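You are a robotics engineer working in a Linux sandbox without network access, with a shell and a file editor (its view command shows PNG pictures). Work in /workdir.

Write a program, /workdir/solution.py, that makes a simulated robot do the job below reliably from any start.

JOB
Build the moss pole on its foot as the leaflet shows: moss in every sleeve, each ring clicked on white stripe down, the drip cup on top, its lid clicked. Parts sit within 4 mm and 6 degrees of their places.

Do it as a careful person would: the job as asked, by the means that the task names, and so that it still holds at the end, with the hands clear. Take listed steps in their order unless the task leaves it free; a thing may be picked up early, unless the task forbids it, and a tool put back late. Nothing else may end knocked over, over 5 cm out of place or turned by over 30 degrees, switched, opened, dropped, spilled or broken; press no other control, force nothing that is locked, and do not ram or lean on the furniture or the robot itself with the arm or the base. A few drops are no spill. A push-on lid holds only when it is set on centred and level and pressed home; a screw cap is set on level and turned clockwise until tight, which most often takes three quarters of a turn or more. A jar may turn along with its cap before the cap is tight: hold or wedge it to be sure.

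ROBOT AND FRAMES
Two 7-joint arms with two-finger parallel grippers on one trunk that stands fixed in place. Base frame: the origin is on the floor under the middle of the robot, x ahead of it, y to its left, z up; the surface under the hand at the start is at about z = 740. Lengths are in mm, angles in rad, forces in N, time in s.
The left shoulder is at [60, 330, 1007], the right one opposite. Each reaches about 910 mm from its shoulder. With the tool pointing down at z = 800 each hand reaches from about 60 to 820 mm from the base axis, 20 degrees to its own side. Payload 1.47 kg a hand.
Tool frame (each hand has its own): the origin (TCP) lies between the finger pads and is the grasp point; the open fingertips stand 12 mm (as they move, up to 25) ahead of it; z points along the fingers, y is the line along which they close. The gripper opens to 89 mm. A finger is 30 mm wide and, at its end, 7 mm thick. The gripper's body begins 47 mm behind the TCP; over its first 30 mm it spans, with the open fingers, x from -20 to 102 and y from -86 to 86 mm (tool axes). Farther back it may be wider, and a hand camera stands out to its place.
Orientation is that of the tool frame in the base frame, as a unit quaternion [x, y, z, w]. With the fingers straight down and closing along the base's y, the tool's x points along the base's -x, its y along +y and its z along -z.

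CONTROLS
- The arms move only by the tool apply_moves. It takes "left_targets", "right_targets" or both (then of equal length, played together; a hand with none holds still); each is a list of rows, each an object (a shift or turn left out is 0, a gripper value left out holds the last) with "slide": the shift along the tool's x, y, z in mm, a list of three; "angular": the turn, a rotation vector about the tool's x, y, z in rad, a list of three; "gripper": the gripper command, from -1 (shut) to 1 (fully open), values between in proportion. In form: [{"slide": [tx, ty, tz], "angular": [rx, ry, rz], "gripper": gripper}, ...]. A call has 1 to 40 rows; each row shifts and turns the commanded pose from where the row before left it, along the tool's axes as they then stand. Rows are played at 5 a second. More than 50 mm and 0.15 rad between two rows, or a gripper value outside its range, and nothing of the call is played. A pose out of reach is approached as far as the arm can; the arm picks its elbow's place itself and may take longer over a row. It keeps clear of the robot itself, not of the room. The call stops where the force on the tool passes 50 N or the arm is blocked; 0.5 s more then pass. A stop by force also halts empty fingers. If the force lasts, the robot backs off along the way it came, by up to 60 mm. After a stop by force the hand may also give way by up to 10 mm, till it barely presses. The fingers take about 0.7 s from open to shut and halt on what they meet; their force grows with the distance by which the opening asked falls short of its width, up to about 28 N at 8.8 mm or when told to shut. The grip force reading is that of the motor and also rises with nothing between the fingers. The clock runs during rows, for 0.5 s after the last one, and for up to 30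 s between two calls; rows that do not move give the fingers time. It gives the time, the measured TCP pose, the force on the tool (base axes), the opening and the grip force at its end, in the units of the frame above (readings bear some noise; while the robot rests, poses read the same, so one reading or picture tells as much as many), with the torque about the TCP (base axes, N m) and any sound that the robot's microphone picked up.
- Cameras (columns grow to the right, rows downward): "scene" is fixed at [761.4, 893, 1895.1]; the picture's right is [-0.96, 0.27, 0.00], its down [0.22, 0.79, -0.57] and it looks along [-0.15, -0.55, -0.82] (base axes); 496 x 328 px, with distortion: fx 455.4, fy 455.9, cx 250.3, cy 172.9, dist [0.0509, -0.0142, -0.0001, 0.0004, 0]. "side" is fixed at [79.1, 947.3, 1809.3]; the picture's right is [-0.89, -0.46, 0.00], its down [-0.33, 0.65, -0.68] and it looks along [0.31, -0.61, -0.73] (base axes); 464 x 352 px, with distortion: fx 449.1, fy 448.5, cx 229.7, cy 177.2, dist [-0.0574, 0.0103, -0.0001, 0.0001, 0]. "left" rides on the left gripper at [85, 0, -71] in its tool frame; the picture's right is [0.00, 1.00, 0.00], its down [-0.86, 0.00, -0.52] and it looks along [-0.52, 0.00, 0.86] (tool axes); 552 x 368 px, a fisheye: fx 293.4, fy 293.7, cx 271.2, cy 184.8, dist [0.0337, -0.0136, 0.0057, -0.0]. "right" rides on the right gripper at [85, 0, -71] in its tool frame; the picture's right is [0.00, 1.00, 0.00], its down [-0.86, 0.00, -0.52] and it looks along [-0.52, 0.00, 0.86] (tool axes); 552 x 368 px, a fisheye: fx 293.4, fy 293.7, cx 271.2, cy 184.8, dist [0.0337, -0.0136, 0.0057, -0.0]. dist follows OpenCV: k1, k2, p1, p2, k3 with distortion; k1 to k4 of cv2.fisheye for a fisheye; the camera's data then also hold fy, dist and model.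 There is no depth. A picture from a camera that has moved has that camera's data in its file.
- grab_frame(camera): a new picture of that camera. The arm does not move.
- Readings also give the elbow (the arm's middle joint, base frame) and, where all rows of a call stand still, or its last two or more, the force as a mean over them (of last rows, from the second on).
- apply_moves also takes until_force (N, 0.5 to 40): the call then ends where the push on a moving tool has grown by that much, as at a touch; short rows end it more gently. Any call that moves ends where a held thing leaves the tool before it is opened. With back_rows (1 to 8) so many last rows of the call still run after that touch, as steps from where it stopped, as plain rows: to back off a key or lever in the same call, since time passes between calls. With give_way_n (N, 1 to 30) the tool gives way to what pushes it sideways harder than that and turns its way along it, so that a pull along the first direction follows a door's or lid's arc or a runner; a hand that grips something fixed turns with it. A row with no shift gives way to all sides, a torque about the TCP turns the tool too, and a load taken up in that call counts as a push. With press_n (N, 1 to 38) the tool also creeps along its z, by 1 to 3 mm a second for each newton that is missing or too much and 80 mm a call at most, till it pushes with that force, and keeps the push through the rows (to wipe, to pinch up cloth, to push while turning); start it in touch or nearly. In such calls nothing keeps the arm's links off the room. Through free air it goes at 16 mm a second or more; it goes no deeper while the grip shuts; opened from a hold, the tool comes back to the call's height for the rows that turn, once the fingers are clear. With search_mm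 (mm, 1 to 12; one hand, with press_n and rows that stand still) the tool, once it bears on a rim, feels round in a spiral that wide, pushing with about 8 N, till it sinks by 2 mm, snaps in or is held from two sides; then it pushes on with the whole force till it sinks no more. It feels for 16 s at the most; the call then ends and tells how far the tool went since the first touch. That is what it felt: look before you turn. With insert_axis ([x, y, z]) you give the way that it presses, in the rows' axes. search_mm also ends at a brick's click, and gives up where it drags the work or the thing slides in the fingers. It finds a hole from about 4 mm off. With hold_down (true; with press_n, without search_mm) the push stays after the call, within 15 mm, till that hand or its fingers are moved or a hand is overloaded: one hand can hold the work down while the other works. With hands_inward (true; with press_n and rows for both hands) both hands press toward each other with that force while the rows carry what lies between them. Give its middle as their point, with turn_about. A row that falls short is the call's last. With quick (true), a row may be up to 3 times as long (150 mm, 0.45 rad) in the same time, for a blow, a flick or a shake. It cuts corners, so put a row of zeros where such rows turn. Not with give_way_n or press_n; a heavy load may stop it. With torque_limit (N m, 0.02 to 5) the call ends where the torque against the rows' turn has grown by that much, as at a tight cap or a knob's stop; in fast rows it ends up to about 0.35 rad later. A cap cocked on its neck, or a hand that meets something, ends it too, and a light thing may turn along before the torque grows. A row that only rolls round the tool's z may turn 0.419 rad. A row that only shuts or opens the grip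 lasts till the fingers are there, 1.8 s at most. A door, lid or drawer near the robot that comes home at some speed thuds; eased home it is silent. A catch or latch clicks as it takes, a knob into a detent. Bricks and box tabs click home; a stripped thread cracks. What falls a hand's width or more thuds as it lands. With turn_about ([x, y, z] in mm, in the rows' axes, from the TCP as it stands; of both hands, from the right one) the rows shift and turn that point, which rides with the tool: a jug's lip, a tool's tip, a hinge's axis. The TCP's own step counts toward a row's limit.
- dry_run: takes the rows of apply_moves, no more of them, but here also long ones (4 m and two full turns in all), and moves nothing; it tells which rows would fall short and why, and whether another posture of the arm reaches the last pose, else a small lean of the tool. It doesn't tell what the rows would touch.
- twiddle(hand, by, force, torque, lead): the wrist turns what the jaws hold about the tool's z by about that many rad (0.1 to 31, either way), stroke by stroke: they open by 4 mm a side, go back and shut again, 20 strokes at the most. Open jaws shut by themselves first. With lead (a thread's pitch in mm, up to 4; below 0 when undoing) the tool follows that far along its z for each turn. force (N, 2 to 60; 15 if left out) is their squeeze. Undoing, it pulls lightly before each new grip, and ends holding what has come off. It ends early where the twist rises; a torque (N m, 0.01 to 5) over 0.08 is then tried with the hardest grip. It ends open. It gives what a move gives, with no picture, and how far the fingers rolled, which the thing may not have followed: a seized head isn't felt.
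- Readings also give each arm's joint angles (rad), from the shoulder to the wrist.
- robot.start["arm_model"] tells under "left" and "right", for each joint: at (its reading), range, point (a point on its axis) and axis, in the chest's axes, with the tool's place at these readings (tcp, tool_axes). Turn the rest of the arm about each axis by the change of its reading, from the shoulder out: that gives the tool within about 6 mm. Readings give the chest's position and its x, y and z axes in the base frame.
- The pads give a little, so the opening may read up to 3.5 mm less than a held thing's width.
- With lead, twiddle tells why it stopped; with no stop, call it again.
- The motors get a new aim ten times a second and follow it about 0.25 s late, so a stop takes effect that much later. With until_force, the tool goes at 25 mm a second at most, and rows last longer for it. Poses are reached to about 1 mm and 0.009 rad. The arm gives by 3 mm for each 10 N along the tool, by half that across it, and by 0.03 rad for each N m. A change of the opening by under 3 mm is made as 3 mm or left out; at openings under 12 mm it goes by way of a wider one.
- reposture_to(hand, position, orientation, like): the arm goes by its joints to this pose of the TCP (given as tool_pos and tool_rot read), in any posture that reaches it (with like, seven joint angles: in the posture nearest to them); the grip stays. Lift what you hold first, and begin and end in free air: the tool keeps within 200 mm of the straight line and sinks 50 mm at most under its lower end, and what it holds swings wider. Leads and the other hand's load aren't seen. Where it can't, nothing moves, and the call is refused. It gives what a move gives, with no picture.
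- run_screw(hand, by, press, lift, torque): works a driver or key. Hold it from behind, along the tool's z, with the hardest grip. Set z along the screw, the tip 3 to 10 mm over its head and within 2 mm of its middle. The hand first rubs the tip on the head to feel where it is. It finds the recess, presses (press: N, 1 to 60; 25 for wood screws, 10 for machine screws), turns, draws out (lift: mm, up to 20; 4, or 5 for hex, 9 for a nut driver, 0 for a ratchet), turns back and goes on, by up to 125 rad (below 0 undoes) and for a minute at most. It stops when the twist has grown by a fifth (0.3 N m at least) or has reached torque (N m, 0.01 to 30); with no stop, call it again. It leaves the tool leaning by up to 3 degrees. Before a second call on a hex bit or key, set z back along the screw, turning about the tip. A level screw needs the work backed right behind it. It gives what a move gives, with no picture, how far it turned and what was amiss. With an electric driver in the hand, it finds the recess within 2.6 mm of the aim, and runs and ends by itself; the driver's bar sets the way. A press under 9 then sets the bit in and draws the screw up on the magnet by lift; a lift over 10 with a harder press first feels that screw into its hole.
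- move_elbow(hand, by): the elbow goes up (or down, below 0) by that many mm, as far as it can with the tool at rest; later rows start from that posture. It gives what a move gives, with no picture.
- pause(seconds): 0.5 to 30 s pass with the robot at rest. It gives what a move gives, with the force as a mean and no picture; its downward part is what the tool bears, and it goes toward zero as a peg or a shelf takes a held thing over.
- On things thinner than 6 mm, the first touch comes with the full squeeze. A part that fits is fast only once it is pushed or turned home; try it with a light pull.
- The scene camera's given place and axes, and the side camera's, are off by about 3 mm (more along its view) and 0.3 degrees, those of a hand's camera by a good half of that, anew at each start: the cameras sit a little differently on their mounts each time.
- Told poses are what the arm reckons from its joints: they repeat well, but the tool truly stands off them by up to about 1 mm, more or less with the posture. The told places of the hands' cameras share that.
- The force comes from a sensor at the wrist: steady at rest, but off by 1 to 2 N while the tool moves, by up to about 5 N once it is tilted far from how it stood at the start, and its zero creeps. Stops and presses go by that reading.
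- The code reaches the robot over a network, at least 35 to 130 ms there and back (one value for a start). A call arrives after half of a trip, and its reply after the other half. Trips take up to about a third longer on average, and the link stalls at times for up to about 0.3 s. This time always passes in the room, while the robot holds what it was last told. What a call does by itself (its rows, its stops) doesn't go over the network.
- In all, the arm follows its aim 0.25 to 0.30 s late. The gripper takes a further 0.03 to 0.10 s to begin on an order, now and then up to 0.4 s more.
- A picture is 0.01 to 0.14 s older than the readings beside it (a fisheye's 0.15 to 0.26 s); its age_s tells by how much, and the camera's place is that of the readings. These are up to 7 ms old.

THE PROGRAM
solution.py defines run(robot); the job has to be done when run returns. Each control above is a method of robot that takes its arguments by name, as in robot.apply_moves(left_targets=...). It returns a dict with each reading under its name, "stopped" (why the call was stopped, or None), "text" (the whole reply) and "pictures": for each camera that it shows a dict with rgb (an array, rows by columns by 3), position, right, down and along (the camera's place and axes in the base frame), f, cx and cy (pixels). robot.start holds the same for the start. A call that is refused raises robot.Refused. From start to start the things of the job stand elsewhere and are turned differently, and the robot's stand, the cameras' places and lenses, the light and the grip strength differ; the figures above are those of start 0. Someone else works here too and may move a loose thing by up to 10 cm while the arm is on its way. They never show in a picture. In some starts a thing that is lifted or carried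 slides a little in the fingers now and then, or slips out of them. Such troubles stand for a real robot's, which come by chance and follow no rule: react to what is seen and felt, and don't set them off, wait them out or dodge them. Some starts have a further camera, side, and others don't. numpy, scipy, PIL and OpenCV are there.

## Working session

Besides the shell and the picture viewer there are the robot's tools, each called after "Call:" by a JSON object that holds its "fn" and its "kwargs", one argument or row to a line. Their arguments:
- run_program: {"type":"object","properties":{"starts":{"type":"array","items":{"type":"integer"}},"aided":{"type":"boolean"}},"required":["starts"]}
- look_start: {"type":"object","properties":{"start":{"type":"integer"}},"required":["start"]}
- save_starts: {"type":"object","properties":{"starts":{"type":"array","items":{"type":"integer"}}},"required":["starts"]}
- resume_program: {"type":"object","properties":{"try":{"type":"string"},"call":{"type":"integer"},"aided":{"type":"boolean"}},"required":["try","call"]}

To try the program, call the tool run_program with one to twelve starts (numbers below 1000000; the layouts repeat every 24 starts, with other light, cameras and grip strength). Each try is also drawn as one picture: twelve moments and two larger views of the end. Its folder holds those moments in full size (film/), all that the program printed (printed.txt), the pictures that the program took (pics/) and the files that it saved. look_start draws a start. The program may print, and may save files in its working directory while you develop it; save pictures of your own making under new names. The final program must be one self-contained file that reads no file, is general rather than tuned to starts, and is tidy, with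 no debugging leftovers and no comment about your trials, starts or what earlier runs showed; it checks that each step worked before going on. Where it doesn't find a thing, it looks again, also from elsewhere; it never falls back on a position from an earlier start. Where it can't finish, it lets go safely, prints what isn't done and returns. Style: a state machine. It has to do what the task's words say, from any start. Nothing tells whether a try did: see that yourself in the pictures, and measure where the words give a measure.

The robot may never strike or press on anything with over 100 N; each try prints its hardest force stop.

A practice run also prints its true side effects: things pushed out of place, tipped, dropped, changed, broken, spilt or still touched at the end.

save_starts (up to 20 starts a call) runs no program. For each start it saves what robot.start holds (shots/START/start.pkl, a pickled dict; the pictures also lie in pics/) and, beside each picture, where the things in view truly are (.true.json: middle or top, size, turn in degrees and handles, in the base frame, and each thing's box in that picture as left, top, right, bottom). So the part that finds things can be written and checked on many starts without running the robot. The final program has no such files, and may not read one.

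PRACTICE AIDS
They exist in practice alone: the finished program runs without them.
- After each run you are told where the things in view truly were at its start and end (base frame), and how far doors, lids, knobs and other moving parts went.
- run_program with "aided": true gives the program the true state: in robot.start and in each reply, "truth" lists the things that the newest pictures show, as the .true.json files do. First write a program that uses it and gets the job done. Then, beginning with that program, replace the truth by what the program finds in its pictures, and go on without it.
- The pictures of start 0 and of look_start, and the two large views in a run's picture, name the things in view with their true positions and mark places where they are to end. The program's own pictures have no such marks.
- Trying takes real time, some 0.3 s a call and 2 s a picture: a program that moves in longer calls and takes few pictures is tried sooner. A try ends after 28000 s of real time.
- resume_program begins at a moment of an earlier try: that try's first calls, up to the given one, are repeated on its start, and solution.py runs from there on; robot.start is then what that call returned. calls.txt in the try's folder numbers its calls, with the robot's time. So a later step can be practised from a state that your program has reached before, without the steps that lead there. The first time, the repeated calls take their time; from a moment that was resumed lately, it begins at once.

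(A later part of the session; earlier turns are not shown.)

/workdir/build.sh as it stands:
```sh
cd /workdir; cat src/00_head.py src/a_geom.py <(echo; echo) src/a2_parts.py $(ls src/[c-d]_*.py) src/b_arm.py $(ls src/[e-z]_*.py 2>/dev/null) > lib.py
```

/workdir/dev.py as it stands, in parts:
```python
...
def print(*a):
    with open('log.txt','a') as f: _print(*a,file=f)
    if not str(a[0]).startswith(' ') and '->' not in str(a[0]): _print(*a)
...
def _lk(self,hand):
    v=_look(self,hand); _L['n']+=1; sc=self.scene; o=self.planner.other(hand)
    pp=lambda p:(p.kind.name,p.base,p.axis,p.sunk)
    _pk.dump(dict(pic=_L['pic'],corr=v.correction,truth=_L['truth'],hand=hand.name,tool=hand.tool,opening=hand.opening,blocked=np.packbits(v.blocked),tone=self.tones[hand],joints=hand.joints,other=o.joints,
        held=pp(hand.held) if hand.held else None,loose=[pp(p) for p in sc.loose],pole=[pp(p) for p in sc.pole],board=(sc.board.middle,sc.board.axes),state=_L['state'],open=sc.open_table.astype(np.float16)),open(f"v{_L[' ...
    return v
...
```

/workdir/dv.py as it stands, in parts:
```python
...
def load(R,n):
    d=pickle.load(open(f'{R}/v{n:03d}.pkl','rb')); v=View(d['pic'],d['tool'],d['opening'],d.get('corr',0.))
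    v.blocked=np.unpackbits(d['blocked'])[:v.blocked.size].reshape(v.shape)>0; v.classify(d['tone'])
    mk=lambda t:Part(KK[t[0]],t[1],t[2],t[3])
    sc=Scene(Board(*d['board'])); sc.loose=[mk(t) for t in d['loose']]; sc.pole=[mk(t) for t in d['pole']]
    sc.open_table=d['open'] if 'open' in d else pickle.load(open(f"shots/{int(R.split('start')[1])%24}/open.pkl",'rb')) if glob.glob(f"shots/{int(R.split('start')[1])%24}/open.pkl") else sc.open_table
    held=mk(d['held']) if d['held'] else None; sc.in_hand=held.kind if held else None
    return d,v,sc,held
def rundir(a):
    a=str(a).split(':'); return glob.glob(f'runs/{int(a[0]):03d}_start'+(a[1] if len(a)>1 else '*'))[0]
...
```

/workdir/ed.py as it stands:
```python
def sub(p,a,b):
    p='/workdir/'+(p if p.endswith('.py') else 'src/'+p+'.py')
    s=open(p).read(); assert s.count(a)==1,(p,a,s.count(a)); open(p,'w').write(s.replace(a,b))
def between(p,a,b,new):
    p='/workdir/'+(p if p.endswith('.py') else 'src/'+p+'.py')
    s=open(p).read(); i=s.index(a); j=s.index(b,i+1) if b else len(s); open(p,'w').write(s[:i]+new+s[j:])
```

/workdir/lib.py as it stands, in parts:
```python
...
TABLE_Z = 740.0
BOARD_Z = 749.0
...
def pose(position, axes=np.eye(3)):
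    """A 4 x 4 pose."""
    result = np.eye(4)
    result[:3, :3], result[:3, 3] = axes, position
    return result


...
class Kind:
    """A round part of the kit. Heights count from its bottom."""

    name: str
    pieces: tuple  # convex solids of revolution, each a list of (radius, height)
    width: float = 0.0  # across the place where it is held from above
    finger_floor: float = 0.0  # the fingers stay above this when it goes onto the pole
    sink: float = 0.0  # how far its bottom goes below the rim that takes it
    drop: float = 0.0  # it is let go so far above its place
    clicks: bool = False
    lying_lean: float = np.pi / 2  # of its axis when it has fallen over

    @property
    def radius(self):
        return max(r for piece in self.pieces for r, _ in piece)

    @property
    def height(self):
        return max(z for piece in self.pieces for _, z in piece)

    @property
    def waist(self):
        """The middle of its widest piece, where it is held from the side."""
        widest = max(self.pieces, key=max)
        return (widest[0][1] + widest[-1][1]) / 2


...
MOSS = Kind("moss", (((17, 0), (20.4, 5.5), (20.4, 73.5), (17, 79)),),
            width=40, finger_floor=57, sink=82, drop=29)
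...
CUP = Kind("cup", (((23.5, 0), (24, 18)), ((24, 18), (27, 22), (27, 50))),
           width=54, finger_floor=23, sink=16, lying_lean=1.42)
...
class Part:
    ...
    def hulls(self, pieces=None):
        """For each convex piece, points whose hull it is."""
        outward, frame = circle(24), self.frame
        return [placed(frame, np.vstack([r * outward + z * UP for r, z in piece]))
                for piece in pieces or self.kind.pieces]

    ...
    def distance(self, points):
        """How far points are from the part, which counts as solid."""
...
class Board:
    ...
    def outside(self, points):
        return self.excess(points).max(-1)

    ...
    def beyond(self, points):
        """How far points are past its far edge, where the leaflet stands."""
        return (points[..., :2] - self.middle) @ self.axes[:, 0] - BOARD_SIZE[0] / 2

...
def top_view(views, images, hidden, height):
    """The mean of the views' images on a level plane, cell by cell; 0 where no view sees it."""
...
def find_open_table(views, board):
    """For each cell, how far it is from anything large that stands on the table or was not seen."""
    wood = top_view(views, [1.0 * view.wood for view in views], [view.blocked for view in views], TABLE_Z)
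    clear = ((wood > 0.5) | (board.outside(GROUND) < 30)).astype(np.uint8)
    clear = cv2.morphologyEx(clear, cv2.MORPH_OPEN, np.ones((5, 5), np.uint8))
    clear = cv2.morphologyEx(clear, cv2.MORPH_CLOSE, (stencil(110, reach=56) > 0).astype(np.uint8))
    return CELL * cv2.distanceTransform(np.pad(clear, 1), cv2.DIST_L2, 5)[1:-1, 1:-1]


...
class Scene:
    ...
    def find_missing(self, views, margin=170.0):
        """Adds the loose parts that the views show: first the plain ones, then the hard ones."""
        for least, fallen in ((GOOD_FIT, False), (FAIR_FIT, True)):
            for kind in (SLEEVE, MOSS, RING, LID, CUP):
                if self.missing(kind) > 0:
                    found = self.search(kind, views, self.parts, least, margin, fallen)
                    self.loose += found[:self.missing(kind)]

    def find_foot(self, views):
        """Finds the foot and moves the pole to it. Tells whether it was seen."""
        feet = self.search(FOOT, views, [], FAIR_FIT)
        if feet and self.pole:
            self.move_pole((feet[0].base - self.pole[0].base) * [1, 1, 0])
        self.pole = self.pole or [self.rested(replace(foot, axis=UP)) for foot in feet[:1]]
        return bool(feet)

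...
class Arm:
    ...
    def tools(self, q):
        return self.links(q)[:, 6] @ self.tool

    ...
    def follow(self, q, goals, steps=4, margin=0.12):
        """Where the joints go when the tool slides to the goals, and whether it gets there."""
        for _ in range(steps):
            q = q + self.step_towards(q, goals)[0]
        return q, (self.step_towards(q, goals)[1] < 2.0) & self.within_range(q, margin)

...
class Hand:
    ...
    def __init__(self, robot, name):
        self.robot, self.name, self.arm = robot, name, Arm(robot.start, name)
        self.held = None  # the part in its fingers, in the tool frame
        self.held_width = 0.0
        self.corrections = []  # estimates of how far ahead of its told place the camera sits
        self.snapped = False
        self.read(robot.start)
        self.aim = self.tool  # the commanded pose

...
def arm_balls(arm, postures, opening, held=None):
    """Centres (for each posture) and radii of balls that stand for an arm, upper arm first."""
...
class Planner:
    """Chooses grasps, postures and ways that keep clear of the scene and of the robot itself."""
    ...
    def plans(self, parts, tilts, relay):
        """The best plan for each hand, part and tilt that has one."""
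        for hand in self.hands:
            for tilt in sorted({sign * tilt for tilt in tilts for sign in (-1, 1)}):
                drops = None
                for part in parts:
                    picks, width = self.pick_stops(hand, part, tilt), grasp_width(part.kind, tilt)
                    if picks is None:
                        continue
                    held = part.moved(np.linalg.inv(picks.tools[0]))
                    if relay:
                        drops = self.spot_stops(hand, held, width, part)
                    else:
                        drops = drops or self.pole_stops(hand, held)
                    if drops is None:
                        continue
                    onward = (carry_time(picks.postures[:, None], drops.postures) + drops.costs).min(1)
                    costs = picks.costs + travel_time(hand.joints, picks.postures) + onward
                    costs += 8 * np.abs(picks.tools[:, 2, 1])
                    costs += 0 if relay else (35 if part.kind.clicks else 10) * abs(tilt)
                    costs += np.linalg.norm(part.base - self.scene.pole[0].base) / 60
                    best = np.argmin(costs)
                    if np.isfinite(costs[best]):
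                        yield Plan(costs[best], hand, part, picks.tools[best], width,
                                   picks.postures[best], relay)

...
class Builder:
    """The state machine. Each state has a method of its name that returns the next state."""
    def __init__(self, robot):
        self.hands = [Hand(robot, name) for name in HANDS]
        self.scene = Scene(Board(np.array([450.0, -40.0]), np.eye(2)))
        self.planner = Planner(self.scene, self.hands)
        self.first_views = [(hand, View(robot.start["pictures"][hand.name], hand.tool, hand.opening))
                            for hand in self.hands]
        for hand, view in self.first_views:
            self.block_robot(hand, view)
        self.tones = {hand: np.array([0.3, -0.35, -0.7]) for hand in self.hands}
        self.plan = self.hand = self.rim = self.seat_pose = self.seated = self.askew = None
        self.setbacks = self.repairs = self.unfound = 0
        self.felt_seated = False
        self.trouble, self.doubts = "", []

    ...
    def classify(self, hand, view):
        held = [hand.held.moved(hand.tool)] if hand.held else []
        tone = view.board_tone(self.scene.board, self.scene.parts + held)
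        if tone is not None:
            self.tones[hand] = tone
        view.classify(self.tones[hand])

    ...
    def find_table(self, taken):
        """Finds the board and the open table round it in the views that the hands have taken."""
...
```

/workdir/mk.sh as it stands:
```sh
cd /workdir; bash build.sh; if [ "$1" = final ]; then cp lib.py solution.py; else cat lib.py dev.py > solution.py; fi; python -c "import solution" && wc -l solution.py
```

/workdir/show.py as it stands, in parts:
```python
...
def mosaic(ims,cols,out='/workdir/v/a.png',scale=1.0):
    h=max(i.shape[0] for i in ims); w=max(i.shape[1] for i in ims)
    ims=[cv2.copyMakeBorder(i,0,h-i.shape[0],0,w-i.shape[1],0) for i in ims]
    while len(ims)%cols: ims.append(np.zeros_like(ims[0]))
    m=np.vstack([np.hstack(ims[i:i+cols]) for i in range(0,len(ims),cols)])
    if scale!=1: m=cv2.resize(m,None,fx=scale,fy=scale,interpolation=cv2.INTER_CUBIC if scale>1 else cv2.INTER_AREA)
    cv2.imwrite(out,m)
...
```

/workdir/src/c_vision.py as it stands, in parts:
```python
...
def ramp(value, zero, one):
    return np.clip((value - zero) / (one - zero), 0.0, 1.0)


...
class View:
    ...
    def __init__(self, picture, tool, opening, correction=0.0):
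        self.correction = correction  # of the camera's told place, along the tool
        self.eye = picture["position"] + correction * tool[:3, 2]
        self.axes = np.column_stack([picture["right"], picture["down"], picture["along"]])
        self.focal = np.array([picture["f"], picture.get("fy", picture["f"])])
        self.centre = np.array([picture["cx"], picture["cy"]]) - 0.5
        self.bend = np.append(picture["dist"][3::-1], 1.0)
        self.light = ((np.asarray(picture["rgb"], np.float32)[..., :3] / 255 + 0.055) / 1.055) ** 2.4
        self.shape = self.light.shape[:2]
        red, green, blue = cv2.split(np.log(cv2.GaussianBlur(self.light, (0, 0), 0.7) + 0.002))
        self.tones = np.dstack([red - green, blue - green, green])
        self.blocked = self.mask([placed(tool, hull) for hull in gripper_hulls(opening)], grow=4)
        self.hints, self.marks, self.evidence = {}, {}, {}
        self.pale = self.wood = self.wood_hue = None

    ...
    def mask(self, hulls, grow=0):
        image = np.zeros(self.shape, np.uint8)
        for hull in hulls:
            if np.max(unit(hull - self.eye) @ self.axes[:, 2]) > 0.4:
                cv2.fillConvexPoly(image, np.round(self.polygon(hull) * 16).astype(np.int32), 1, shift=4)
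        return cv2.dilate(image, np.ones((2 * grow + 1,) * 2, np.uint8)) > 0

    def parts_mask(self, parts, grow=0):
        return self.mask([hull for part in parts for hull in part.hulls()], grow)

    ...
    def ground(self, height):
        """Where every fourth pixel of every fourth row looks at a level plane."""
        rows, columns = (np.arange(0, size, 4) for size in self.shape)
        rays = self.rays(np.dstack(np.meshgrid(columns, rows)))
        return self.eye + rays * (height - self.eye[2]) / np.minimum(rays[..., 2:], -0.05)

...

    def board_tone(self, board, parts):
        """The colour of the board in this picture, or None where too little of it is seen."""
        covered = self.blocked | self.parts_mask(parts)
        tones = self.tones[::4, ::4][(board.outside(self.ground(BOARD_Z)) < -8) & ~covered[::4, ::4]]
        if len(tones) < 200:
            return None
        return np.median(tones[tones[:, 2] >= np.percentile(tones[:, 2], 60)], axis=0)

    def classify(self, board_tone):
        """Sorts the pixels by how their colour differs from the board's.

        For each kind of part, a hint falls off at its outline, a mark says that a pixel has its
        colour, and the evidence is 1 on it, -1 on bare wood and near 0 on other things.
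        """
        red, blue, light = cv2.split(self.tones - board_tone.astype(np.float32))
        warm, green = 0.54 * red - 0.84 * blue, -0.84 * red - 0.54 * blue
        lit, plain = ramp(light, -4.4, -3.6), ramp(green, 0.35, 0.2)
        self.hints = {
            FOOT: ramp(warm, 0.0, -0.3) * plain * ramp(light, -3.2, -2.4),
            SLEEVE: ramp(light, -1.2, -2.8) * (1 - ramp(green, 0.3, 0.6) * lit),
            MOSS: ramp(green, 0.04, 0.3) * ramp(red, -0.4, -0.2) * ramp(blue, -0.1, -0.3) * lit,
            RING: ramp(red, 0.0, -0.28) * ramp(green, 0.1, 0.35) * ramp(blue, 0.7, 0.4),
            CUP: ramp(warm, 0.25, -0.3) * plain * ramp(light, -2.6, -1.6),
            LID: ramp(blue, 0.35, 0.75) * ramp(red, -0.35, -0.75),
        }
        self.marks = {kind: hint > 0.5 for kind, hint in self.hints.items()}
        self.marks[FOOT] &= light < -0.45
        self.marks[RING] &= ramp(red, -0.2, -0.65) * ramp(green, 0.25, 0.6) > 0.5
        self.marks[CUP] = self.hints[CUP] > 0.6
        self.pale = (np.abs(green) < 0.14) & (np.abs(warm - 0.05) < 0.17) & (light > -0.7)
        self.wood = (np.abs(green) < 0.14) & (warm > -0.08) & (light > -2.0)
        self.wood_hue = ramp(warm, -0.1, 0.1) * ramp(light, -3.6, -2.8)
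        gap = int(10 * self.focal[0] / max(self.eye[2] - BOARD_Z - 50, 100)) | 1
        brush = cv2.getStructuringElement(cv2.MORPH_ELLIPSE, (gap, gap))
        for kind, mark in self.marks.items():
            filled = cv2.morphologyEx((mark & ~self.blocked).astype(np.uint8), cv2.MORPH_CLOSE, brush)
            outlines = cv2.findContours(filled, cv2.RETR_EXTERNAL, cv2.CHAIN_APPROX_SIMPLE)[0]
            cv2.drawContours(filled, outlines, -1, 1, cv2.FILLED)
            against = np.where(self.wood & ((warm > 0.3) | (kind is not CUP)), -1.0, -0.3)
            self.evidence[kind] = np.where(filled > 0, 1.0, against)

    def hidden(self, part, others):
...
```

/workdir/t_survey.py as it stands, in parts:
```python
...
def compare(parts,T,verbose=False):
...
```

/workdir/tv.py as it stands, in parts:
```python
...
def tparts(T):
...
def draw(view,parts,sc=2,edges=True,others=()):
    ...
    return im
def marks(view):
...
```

```bash
cd /workdir && cat > e_tmp.py <<'E'
from ed import *
between('c_vision','    def board_tone(self, board, parts):','        warm, green = 0.54','''    def tones_against(self, board_tone):
        """How each pixel differs from the board; what a burnt-out pixel has lost is taken from wood."""
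        red, blue, light = cv2.split(self.tones - board_tone.astype(np.float32))
        lost = np.maximum(blue, 0) * (self.burnt[..., 0] & self.burnt[..., 1])
        red, blue, light = red - lost, blue - lost, light + lost
        return np.where(self.burnt[..., 0], np.maximum(red, -0.64 * blue), red), blue, light

    def board_tone(self, board, parts, expected):
        """The colour of the board in this picture; the expected one where too little of it is seen."""
        bare = (board.outside(self.ground(BOARD_Z)) < -8) & ~(self.blocked | self.parts_mask(parts))[::4, ::4]
        tones = np.dstack(self.tones_against(expected))[::4, ::4][bare]
        if len(tones) < 200:
            return expected
        return expected + np.median(tones[tones[:, 2] >= np.percentile(tones[:, 2], 60)], axis=0)

    def classify(self, board_tone):
        """Sorts the pixels by how their colour differs from the board's.

        For each kind of part, a hint falls off at its outline, a mark says that a pixel has its
        colour, and the evidence is 1 on it, -1 on bare wood and near 0 on other things.
        """
        red, blue, light = self.tones_against(board_tone)
''')
sub('c_vision','''        self.tones = np.dstack([red - green, blue - green, green])
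''','''        self.tones = np.dstack([red - green, blue - green, green])
        self.burnt = cv2.dilate(self.light, np.ones((3, 3), np.uint8)) > 0.97
''')
sub('g_build','''        tone = view.board_tone(self.scene.board, self.scene.parts + held)
        if tone is not None:
            self.tones[hand] = tone
''','''        self.tones[hand] = view.board_tone(self.scene.board, self.scene.parts + held, self.tones[hand])
''')
sub('g_build','''np.array([0.3, -0.35, -0.7])''','''np.array([0.21, -0.34, -0.84])''')
E
python e_tmp.py; bash mk.sh; cat > t_s46.py <<'E'
from t_survey import *
s=int(sys.argv[2]); R=rundir(f'{sys.argv[1]}:{s}')
st=pickle.load(open(f'shots/{s}/start.pkl','rb'))
class Rb: start=st
b=Builder(Rb); taken=list(b.first_views); T={}
for n in range(1,5):
    d,v,sc,held=load(R,n); taken.append(([h for h in b.hands if h.name==d['hand']][0],v))
    for t in d['truth']: T[(t['name'],tuple(t['centre']))]=t
scene=b.scene; views=[v for _,v in taken]
b.find_table(taken); scene.find_foot(views); scene.find_missing(views)
print({h.name:t.round(2) for h,t in b.tones.items()},compare(scene.parts,list(T.values())))
vs=[v for h,v in taken if h.name=='right'][:2]
mosaic([x for v in vs for x in (draw(v,scene.parts,sc=1,others=scene.parts),marks(v))],2,scale=1.4)
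E
OMP_NUM_THREADS=1 python t_s46.py 22 46
```

```text
1935 solution.py
{'left': array([ 0.17, -0.23, -0.83]), 'right': array([ 0.21, -0.34,  0.34])} worst 2.6 MISS moss[333. -29. 788.] t0; MISS cup[611. -87. 774.] t0
```

View /workdir/v/a.png

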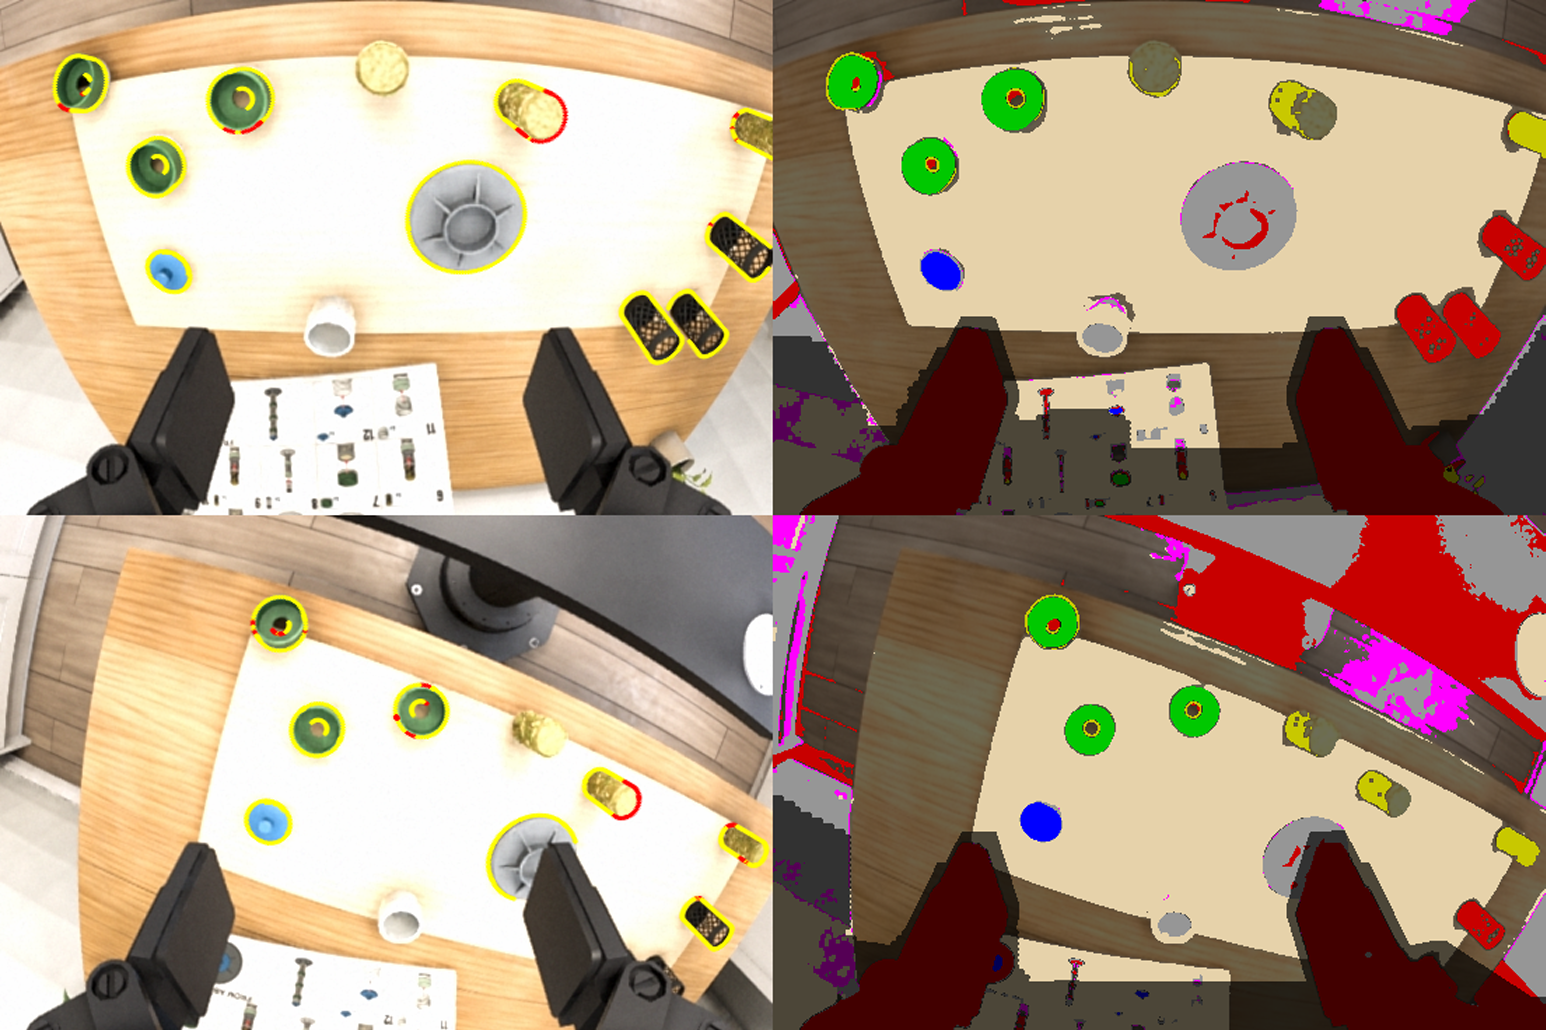

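```bash
cd /workdir && cat >> t_s46.py <<'E'
if len(sys.argv)>3:
  TP=tparts(list(T.values()))
  for h,v in taken:
    r,bl,l=v.tones_against(b.tones[h]); 
    top=v.mask([hh for p in TP if p.kind is MOSS for hh in p.hulls([[(15,78),(15,79)]])])&~v.blocked
    g=v.ground(TABLE_Z); o=scene.board.outside(g); tab=cv2.resize(((o>15)&(o<60)&(scene.board.beyond(g)<0)).astype(np.uint8),v.shape[::-1])>0
    tab&=~v.blocked&~v.parts_mask(TP,3)
    f=lambda a,m:np.percentile(a[m],[5,25,50,75,95]).round(2) if m.any() else None
    print(h.name,'moss blue',f(bl,top),'light',f(l,top),'burnt',v.burnt[top].mean(0).round(2),'| table blue',f(bl,tab),'light',f(l,tab),v.burnt[tab].mean(0).round(2))
E
OMP_NUM_THREADS=1 python t_s46.py 22 46 1
```

```text
{'left': array([ 0.17, -0.23, -0.83]), 'right': array([ 0.21, -0.34,  0.34])} worst 2.6 MISS moss[333. -29. 788.] t0; MISS cup[611. -87. 774.] t0
left moss blue None light None burnt [nan nan nan] | table blue [-0.69 -0.59 -0.52 -0.48 -0.4 ] light [-1.05 -0.89 -0.77 -0.66 -0.5 ] [0. 0. 0.]
right moss blue [-0.57 -0.49 -0.43 -0.38 -0.31] light [-0.55 -0.46 -0.41 -0.37 -0.34] burnt [1.   0.68 0.  ] | table blue [-0.62 -0.41 -0.32 -0.26 -0.09] light [-1.52 -1.01 -0.81 -0.69 -0.59] [0.71 0.   0.  ]
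right moss blue [-0.75 -0.5  -0.4  -0.33 -0.23] light [-0.78 -0.39 -0.35 -0.34 -0.34] burnt [0.87 0.85 0.  ] | table blue [-0.58 -0.43 -0.32 -0.25 -0.05] light [-1.45 -0.93 -0.7  -0.56 -0.45] [0.82 0.02 0.  ]
left moss blue [-0.76 -0.68 -0.62 -0.56 -0.5 ] light [-0.42 -0.3  -0.21 -0.13 -0.06] burnt [0. 0. 0.] | table blue [-0.68 -0.56 -0.47 -0.39 -0.19] light [-1.19 -0.83 -0.56 -0.42 -0.3 ] [0. 0. 0.]
right moss blue [-0.7  -0.45 -0.36 -0.28 -0.15] light [-0.61 -0.38 -0.35 -0.34 -0.34] burnt [1.   0.97 0.  ] | table blue [-0.64 -0.5  -0.37 -0.26 -0.13] light [-1.56 -0.94 -0.73 -0.57 -0.45] [0.85 0.03 0.  ]
left moss blue [-0.79 -0.69 -0.61 -0.55 -0.47] light [-0.67 -0.48 -0.41 -0.32 -0.24] burnt [0. 0. 0.] | table blue [-0.69 -0.59 -0.53 -0.46 -0.3 ] light [-1.79 -0.99 -0.83 -0.69 -0.54] [0. 0. 0.]/workdir/t_s46.py:22: RuntimeWarning: Mean of empty slice.
  print(h.name,'moss blue',f(bl,top),'light',f(l,top),'burnt',v.burnt[top].mean(0).round(2),'| table blue',f(bl,tab),'light',f(l,tab),v.burnt[tab].mean(0).round(2))
numpy/_core/_methods.py:136: RuntimeWarning: invalid value encountered in divide
  ret = um.true_divide(
```

```bash
cd /workdir && cat > e_tmp.py <<'E'
from ed import *
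between('c_vision','    def tones_against(self, board_tone):','    def board_tone(','''    def tones_against(self, board_tone):
        """How each pixel differs from the board. A burnt-out pixel counts as wood unless it is yellow."""
        red, blue, light = cv2.split(self.tones - board_tone.astype(np.float32))
        lost = np.maximum(blue, 0) * self.burnt
        woody = self.burnt_red & ~(self.burnt & (blue < -0.15))
        red, blue, light = red - lost, blue - lost, light + lost
        return np.where(woody, np.maximum(red, -0.64 * blue), red), blue, light

''')
sub('c_vision','''        self.burnt = cv2.dilate(self.light, np.ones((3, 3), np.uint8)) > 0.97
''','''        self.burnt_red, self.burnt = red > -0.03, (red > -0.03) & (green > -0.03)
''')
sub('c_vision','''            self.evidence[kind] = np.where(filled > 0, 1.0, against)
''','''            self.evidence[kind] = np.where(filled > 0, 1.0, np.where(self.burnt & (kind is CUP), 0.25, against))
''')
sub('d_scene','''    wood = top_view(views, [1.0 * view.wood for view in views], [view.blocked for view in views], TABLE_Z)
''','''    hidden = [view.blocked | view.burnt for view in views]
    wood = top_view(views, [1.0 * view.wood for view in views], hidden, TABLE_Z)
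''')
E
python e_tmp.py; bash mk.sh; OMP_NUM_THREADS=1 python t_s46.py 22 46
```

```text
1937 solution.py
{'left': array([ 0.17, -0.23, -0.83]), 'right': array([ 0.21, -0.34,  0.34])} worst 2.6 
```

View /workdir/v/a.png

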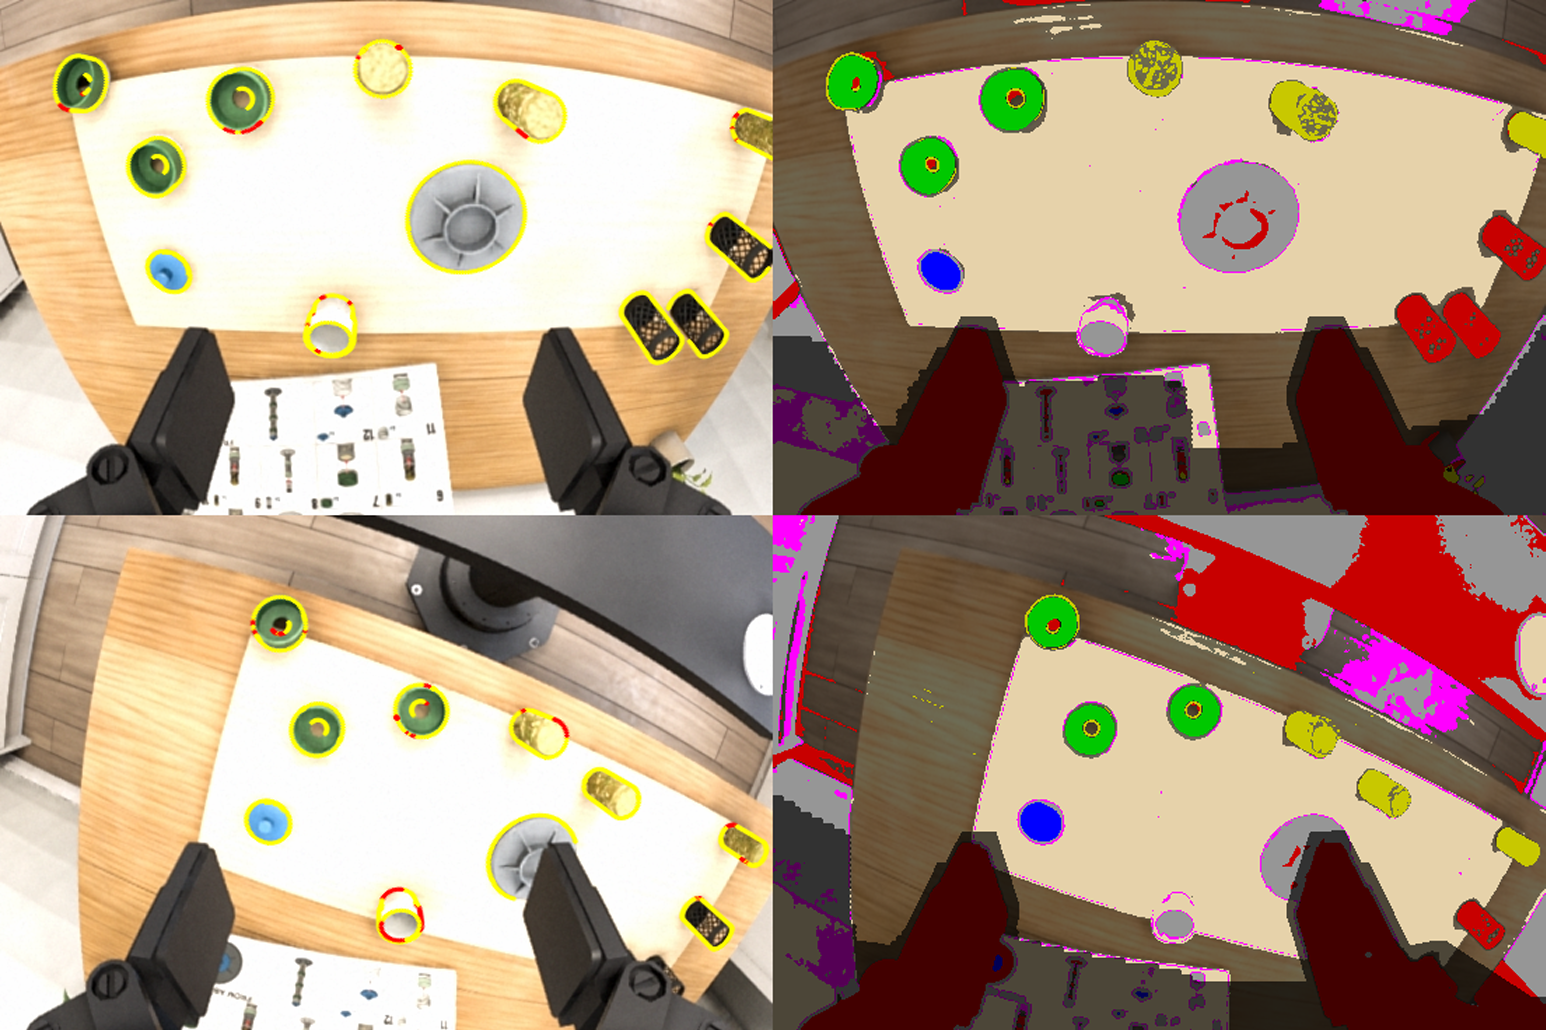

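```bash
cd /workdir && cat > e_tmp.py <<'E'
from ed import *
sub('c_vision','''        self.marks[CUP] = self.hints[CUP] > 0.6
''','''        self.marks[CUP] = (self.hints[CUP] > 0.6) & (cv2.blur(1.0 * self.burnt_red, (3, 3)) < 0.1)
''')
sub('c_vision','''            self.evidence[kind] = np.where(filled > 0, 1.0, np.where(self.burnt & (kind is CUP), 0.25, against))
''','''            against[self.burnt & (kind is CUP)] = 0.25
            self.evidence[kind] = np.where(filled > 0, 1.0, against)
''')
sub('g_build','''        self.tones = {hand: np.array([0.21, -0.34, -0.84]) for hand in self.hands}
''','')
sub('g_build','''        self.tones[hand] = view.board_tone(self.scene.board, self.scene.parts + held, self.tones[hand])
        view.classify(self.tones[hand])
''','''        hand.board_tone = view.board_tone(self.scene.board, self.scene.parts + held, hand.board_tone)
        view.classify(hand.board_tone)
''')
sub('e_hand','''        self.snapped = False
''','''        self.board_tone = np.array([0.21, -0.34, -0.84])  # the board's colour to its camera
        self.snapped = False
''')
sub('e_hand','''    @property
    def lost_load(self):''','''    @property
    def dazzle(self):
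        """From 0 to 1, how far the camera burns the board out."""
        return ramp(self.board_tone[2], -0.15, 0.15)

    @property
    def lost_load(self):''')
sub('f_plan','''                    costs += 8 * np.abs(picks.tools[:, 2, 1])
''','''                    costs += 8 * np.abs(picks.tools[:, 2, 1]) + 8 * hand.dazzle
''')
E
python e_tmp.py; sed -i 's/tone=self.tones\[hand\]/tone=hand.board_tone/' dev.py; sed -i 's/{h.name:t.round(2) for h,t in b.tones.items()}/{h.name:h.board_tone.round(2) for h in b.hands}/; s/b.tones\[h\]/h.board_tone/' t_s46.py; bash mk.sh; OMP_NUM_THREADS=1 python t_s46.py 22 46; grep -n -B6 -A8 -i "block" runs/021_start38/log.txt | cut -c1-250; cat t_balls.py | head -30
```

```text
1943 solution.py
{'left': array([ 0.17, -0.23, -0.83]), 'right': array([ 0.21, -0.34,  0.34])} worst 2.6 
60- 285.4 v34 carry->AIM cpu0.2 
61- 288.0 v35 aim->SEAT cpu0.1  held[-0.9, 0.1, 78.0] tilt-0.0 w47.6 c-2.4 qh1.00 n2 rim[325.2, -71.7, 953.1] qs0.99 seat[324.8, -70.9, 1015.0]
62-      !293.0 left at [324.7, -72.0, 1014.5] F[0.0, -0.1, 0.9] w47.6  the force on the tool changed by as much as was asked []
63- 294.0 v35 seat->CHECK cpu0.0  at[324.7, -72.0, 1014.5] snapped=False
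64- 297.4 v36 check->CHOOSE cpu0.1 sleeve[324.9, -71.7, 978.7]/0 q0.82
65- 306.0 v36 choose->APPROACH cpu1.7 right moss[275.7, 319.0, 788.5]/0 relay=False cost13.1 z[0.0, 0.0, -1.0] q[0.8, 1.1, 1.1, 0.9, -0.9, 1.5, 0.8]
66:      !311.5 right at [278.4, 314.0, 843.6] F[-0.2, 0.0, -0.2] w65.6  the arm was blocked (forearm on something outside) []
67-Step 8: the fingers met something on their way down.
68- 313.8 v37 approach->APPROACH cpu0.1 moss[276.0, 312.0, 788.5]/0
69- 318.7 v38 approach->GRASP cpu0.1 moss[276.1, 312.1, 788.5]/0
70- 322.9 v39 grasp->CARRY cpu0.1 moss[276.0, 312.1, 788.4]/1 q0.95 held[-0.9, 0.0, 80.7] tilt1.1 w40.4 c-3.7
71- 325.8 v39 carry->AIM cpu0.1 
72- 328.3 v40 aim->SEAT cpu0.1  held[-1.0, 0.1, 80.1] tilt1.9 w40.4 c-3.6 qh0.95 n2 rim[320.7, -67.0, 1022.1] qs0.90 seat[319.3, -66.1, 1020.2]
73- 336.6 v40 seat->CHECK cpu0.0  at[318.4, -65.3, 1050.1] snapped=False
74- 339.8 v41 check->CHOOSE cpu0.1 
from tv import *
ims=[]
for s,c in ((0,'scene'),(8,'scene'),(15,'scene'),(2,'scene')):
    d=pickle.load(open(f'shots/{s}/start.pkl','rb')); p=d['pictures'][c]
    im=cv2.resize(np.ascontiguousarray(p['rgb'][:,:,::-1]),None,fx=1.3,fy=1.3,interpolation=cv2.INTER_CUBIC)
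    for h in HANDS:
        a=Arm(d,h); C,R=arm_balls(a,np.array([d[h+'_joint angles']]),89); C=C[0,:20]; R=R[:20]
        L=(C-p['position'])@np.column_stack([p['right'],p['down'],p['along']])
        for l,r in zip(L,R): cv2.circle(im,(int(1.3*(p['cx']+p['f']*l[0]/l[2])),int(1.3*(p['cy']+p['f']*l[1]/l[2]))),int(1.3*p['f']*r/l[2]),(0,0,255) if h=='left' else (255,0,0),1,cv2.LINE_AA)
    ims.append(im)
mosaic(ims,2)
```

```bash
cd /workdir && cat > t_38.py <<'E'
from dv import *
R=rundir('21:38'); d,v,sc,held=load(R,37)
st=pickle.load(open('shots/62/start.pkl','rb'))
class Rb: start=st
b=Builder(Rb); b.scene=sc; P=Planner(sc,b.hands); h=b.hands[1]
print('joints',d['joints'].round(2),'tool',d['tool'][:3,3].round(), 'model tool',h.arm.tools(d['joints'][None])[0,:3,3].round())
print([(t['name'],t['centre']) for t in d['truth']])
q=d['joints'][None]
for z in np.linspace(d['tool'][2,3],838,5):
    g=pose([278,314,z],d['tool'][:3,:3]); q,ok=h.arm.follow(q,g[None],6)
    C,Rr=arm_balls(h.arm,q,66); C=C[0]
    print(round(z),q[0].round(2),[(i,C[i].round().tolist(),round(min(p.distance(C[i]) for p in sc.pole)-Rr[i])) for i in range(5,12)])
d2=pickle.load(open(f'{R}/v038.pkl','rb')); d3=pickle.load(open(f'{R}/v039.pkl','rb')); print(d2['joints'].round(2),d3['joints'].round(2),d3['tool'][:3,3])
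C,Rr=arm_balls(h.arm,d3['joints'][None],66); C=C[0]; print([(i,C[i].round().tolist(),round(min(p.distance(C[i]) for p in sc.pole)-Rr[i])) for i in range(5,12)])
print('other',d['other'],b.hands[0].arm.tools(d['other'][None])[0,:3,3])
E
python t_38.py; grep -n "" runs/021_start38/calls.txt | awk '$2>300 && $2<325' | head -20; ls runs/021_start38 runs/021_start38/film | head -90 | tr '\n' ' '; python - <<'E'
import pickle
st=pickle.load(open('/workdir/shots/62/start.pkl','rb')); import numpy as np
print(np.round(st['arm_model']['right']['point']),np.round(st['arm_model']['right']['axis'],2))
E
```

```text
joints [ 0.8   1.09  1.02  0.94 -0.86  1.47  0.79] tool [275. 319. 889.] model tool [275. 319. 889.]
[('cast pole foot', [323.0, -69.0, 763.0]), ('black mesh sleeve', [324.0, -68.0, 980.0]), ('pressed moss core', [279.0, 315.0, 788.0]), ('black mesh sleeve', [324.0, -69.0, 891.0]), ('pressed moss core', [325.0, -68.0, 891.0]), ('black mesh sleeve', [323.0, -69.0, 803.0]), ('pressed moss core', [323.0, -70.0, 803.0]), ('white drip cup', [308.0, -463.0, 774.0]), ('green joining ring', [323.0, -69.0, 851.0]), ('green joining ring', [324.0, -69.0, 939.0]), ('green joining ring', [213.0, -386.0, 762.0]), ('blue drip lid', [398.0, -373.0, 762.0]), ('moss pole kit board', [380.0, -60.0, 744.0])]
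889 [ 0.78  1.07  1.03  0.98 -0.86  1.46  0.79] [(5, [221.0, -108.0, 1123.0], 48), (6, [280.0, -51.0, 1168.0], 88), (7, [279.0, 17.0, 1160.0], 103), (8, [319.0, 85.0, 1153.0], 137), (9, [350.0, 154.0, 1145.0], 192), (10, [350.0, 239.0, 1136.0], 259), (11, [278.0, 238.0, 1136.0], 253)]
876 [ 0.77  1.08  1.02  1.   -0.87  1.43  0.8 ] [(5, [224.0, -109.0, 1120.0], 44), (6, [282.0, -50.0, 1163.0], 83), (7, [282.0, 18.0, 1153.0], 97), (8, [321.0, 86.0, 1144.0], 131), (9, [352.0, 154.0, 1135.0], 188), (10, [350.0, 239.0, 1123.0], 255), (11, [278.0, 238.0, 1123.0], 249)]
863 [ 0.76  1.1   1.02  1.03 -0.88  1.41  0.81] [(5, [227.0, -109.0, 1116.0], 40), (6, [285.0, -49.0, 1157.0], 77), (7, [284.0, 19.0, 1146.0], 90), (8, [322.0, 87.0, 1135.0], 126), (9, [353.0, 155.0, 1124.0], 184), (10, [351.0, 240.0, 1110.0], 252), (11, [279.0, 238.0, 1110.0], 245)]
851 [ 0.76  1.11  1.01  1.04 -0.89  1.39  0.81] [(5, [229.0, -109.0, 1113.0], 35), (6, [288.0, -48.0, 1152.0], 71), (7, [286.0, 20.0, 1139.0], 84), (8, [324.0, 88.0, 1126.0], 121), (9, [354.0, 156.0, 1114.0], 180), (10, [351.0, 240.0, 1098.0], 249), (11, [280.0, 238.0, 1098.0], 241)]
838 [ 0.75  1.12  1.01  1.06 -0.89  1.36  0.82] [(5, [231.0, -109.0, 1109.0], 31), (6, [290.0, -46.0, 1146.0], 65), (7, [287.0, 21.0, 1131.0], 78), (8, [325.0, 89.0, 1117.0], 117), (9, [355.0, 157.0, 1103.0], 177), (10, [352.0, 241.0, 1085.0], 247), (11, [280.0, 238.0, 1085.0], 238)]
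[ 0.8   1.01  0.91  1.02 -0.75  1.41  0.77] [ 0.79  1.06  0.87  1.1  -0.77  1.28  0.79] [276.  312.1 829.5]
[(5, [224.0, -109.0, 1120.0], 44), (6, [278.0, -43.0, 1159.0], 80), (7, [277.0, 22.0, 1139.0], 88), (8, [317.0, 88.0, 1120.0], 118), (9, [349.0, 154.0, 1101.0], 173), (10, [348.0, 237.0, 1077.0], 240), (11, [276.0, 236.0, 1077.0], 235)]
other [ 0.079 -0.438 -0.513  1.763 -0.41   1.944  2.302] [ 269.73103622  570.48894534 1179.4916005 ]
179:179 302.5 s reposture_to
180:180 304.3 s reposture_to
181:181 306.0 s reposture_to
182:182 307.1 s pause
183:183 307.3 s grab_frame
184:184 311.5 s apply_moves
185:185 312.8 s apply_moves
186:186 313.8 s apply_moves
187:187 314.9 s pause
188:188 315.1 s grab_frame
189:189 318.7 s apply_moves
190:190 319.9 s pause
191:191 320.0 s grab_frame
192:192 321.3 s apply_moves
193:193 322.9 s apply_moves
runs/021_start38: calls.txt film film.png log.txt pics printed.txt solution.py v001.pkl v002.pkl v003.pkl v004.pkl v005.pkl v006.pkl v007.pkl v008.pkl v009.pkl v010.pkl v011.pkl v012.pkl v013.pkl v014.pkl v015.pkl v016.pkl v017.pkl v018.pkl v019.pkl v020.pkl v021.pkl v022.pkl v023.pkl v024.pkl v025.pkl v026.pkl v027.pkl v028.pkl v029.pkl v030.pkl v031.pkl v032.pkl v033.pkl v034.pkl v035.pkl v036.pkl v037.pkl v038.pkl v039.pkl v040.pkl v041.pkl v042.pkl v043.pkl v044.pkl v045.pkl v046.pkl v047.pkl v048.pkl v049.pkl v050.pkl v051.pkl v052.pkl v053.pkl  runs/021_start38/film: 00_0s.png 01_31s.png 02_52s.png 03_84s.png 04_112s.png 05_132s.png 06_170s.png 07_200s.png 08_254s.png 09_314s.png 10_376s.png 11_457s.png [[  60. -330.    0.]
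 [  60. -330.    0.]
 [  21. -415.  278.]
 [  66. -390.  291.]
 [ 367. -211.  316.]
 [ 367. -211.  316.]
 [ 430. -170.  219.]] [[ 0.    0.    1.  ]
 [-0.91  0.42  0.  ]
 [-0.13 -0.29  0.95]
 [-0.51  0.84  0.18]
 [ 0.83  0.54 -0.15]
 [-0.55  0.84  0.  ]
 [-0.   -0.   -1.  ]]
```

```bash
cd /workdir && python - <<'E'
import pickle
for n in (36,37,38,39,40):
    d=pickle.load(open(f'runs/021_start38/v{n:03d}.pkl','rb')); print(n,[(t['name'].split()[-1],t['centre'],t['tilt']) for t in d['truth'] if abs(t['centre'][1]+69)<20 and 'board' not in t['name'] and 'core' not in t['name']])
E
```

```text
36 [('foot', [323.0, -69.0, 763.0], 0), ('sleeve', [324.0, -68.0, 980.0], 0), ('sleeve', [324.0, -69.0, 891.0], 0), ('sleeve', [323.0, -69.0, 803.0], 0), ('ring', [323.0, -69.0, 851.0], 0), ('ring', [324.0, -69.0, 939.0], 0)]
37 [('foot', [323.0, -69.0, 763.0], 0), ('sleeve', [324.0, -68.0, 980.0], 0), ('sleeve', [324.0, -69.0, 891.0], 0), ('sleeve', [323.0, -69.0, 803.0], 0), ('ring', [323.0, -69.0, 851.0], 0), ('ring', [324.0, -69.0, 939.0], 0)]
38 [('foot', [323.0, -69.0, 763.0], 0), ('sleeve', [324.0, -69.0, 979.0], 0), ('sleeve', [324.0, -69.0, 891.0], 0), ('sleeve', [323.0, -69.0, 803.0], 0), ('ring', [324.0, -69.0, 850.0], 0), ('ring', [324.0, -69.0, 938.0], 0)]
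39 [('foot', [323.0, -69.0, 763.0], 0), ('sleeve', [324.0, -69.0, 979.0], 0), ('sleeve', [324.0, -69.0, 891.0], 0), ('sleeve', [323.0, -69.0, 803.0], 0), ('ring', [324.0, -69.0, 850.0], 0), ('ring', [324.0, -69.0, 938.0], 0)]
40 [('foot', [323.0, -69.0, 763.0], 0), ('sleeve', [324.0, -69.0, 979.0], 0), ('sleeve', [324.0, -69.0, 891.0], 0), ('sleeve', [323.0, -69.0, 803.0], 0), ('ring', [324.0, -69.0, 850.0], 0), ('ring', [324.0, -69.0, 938.0], 0)]
```

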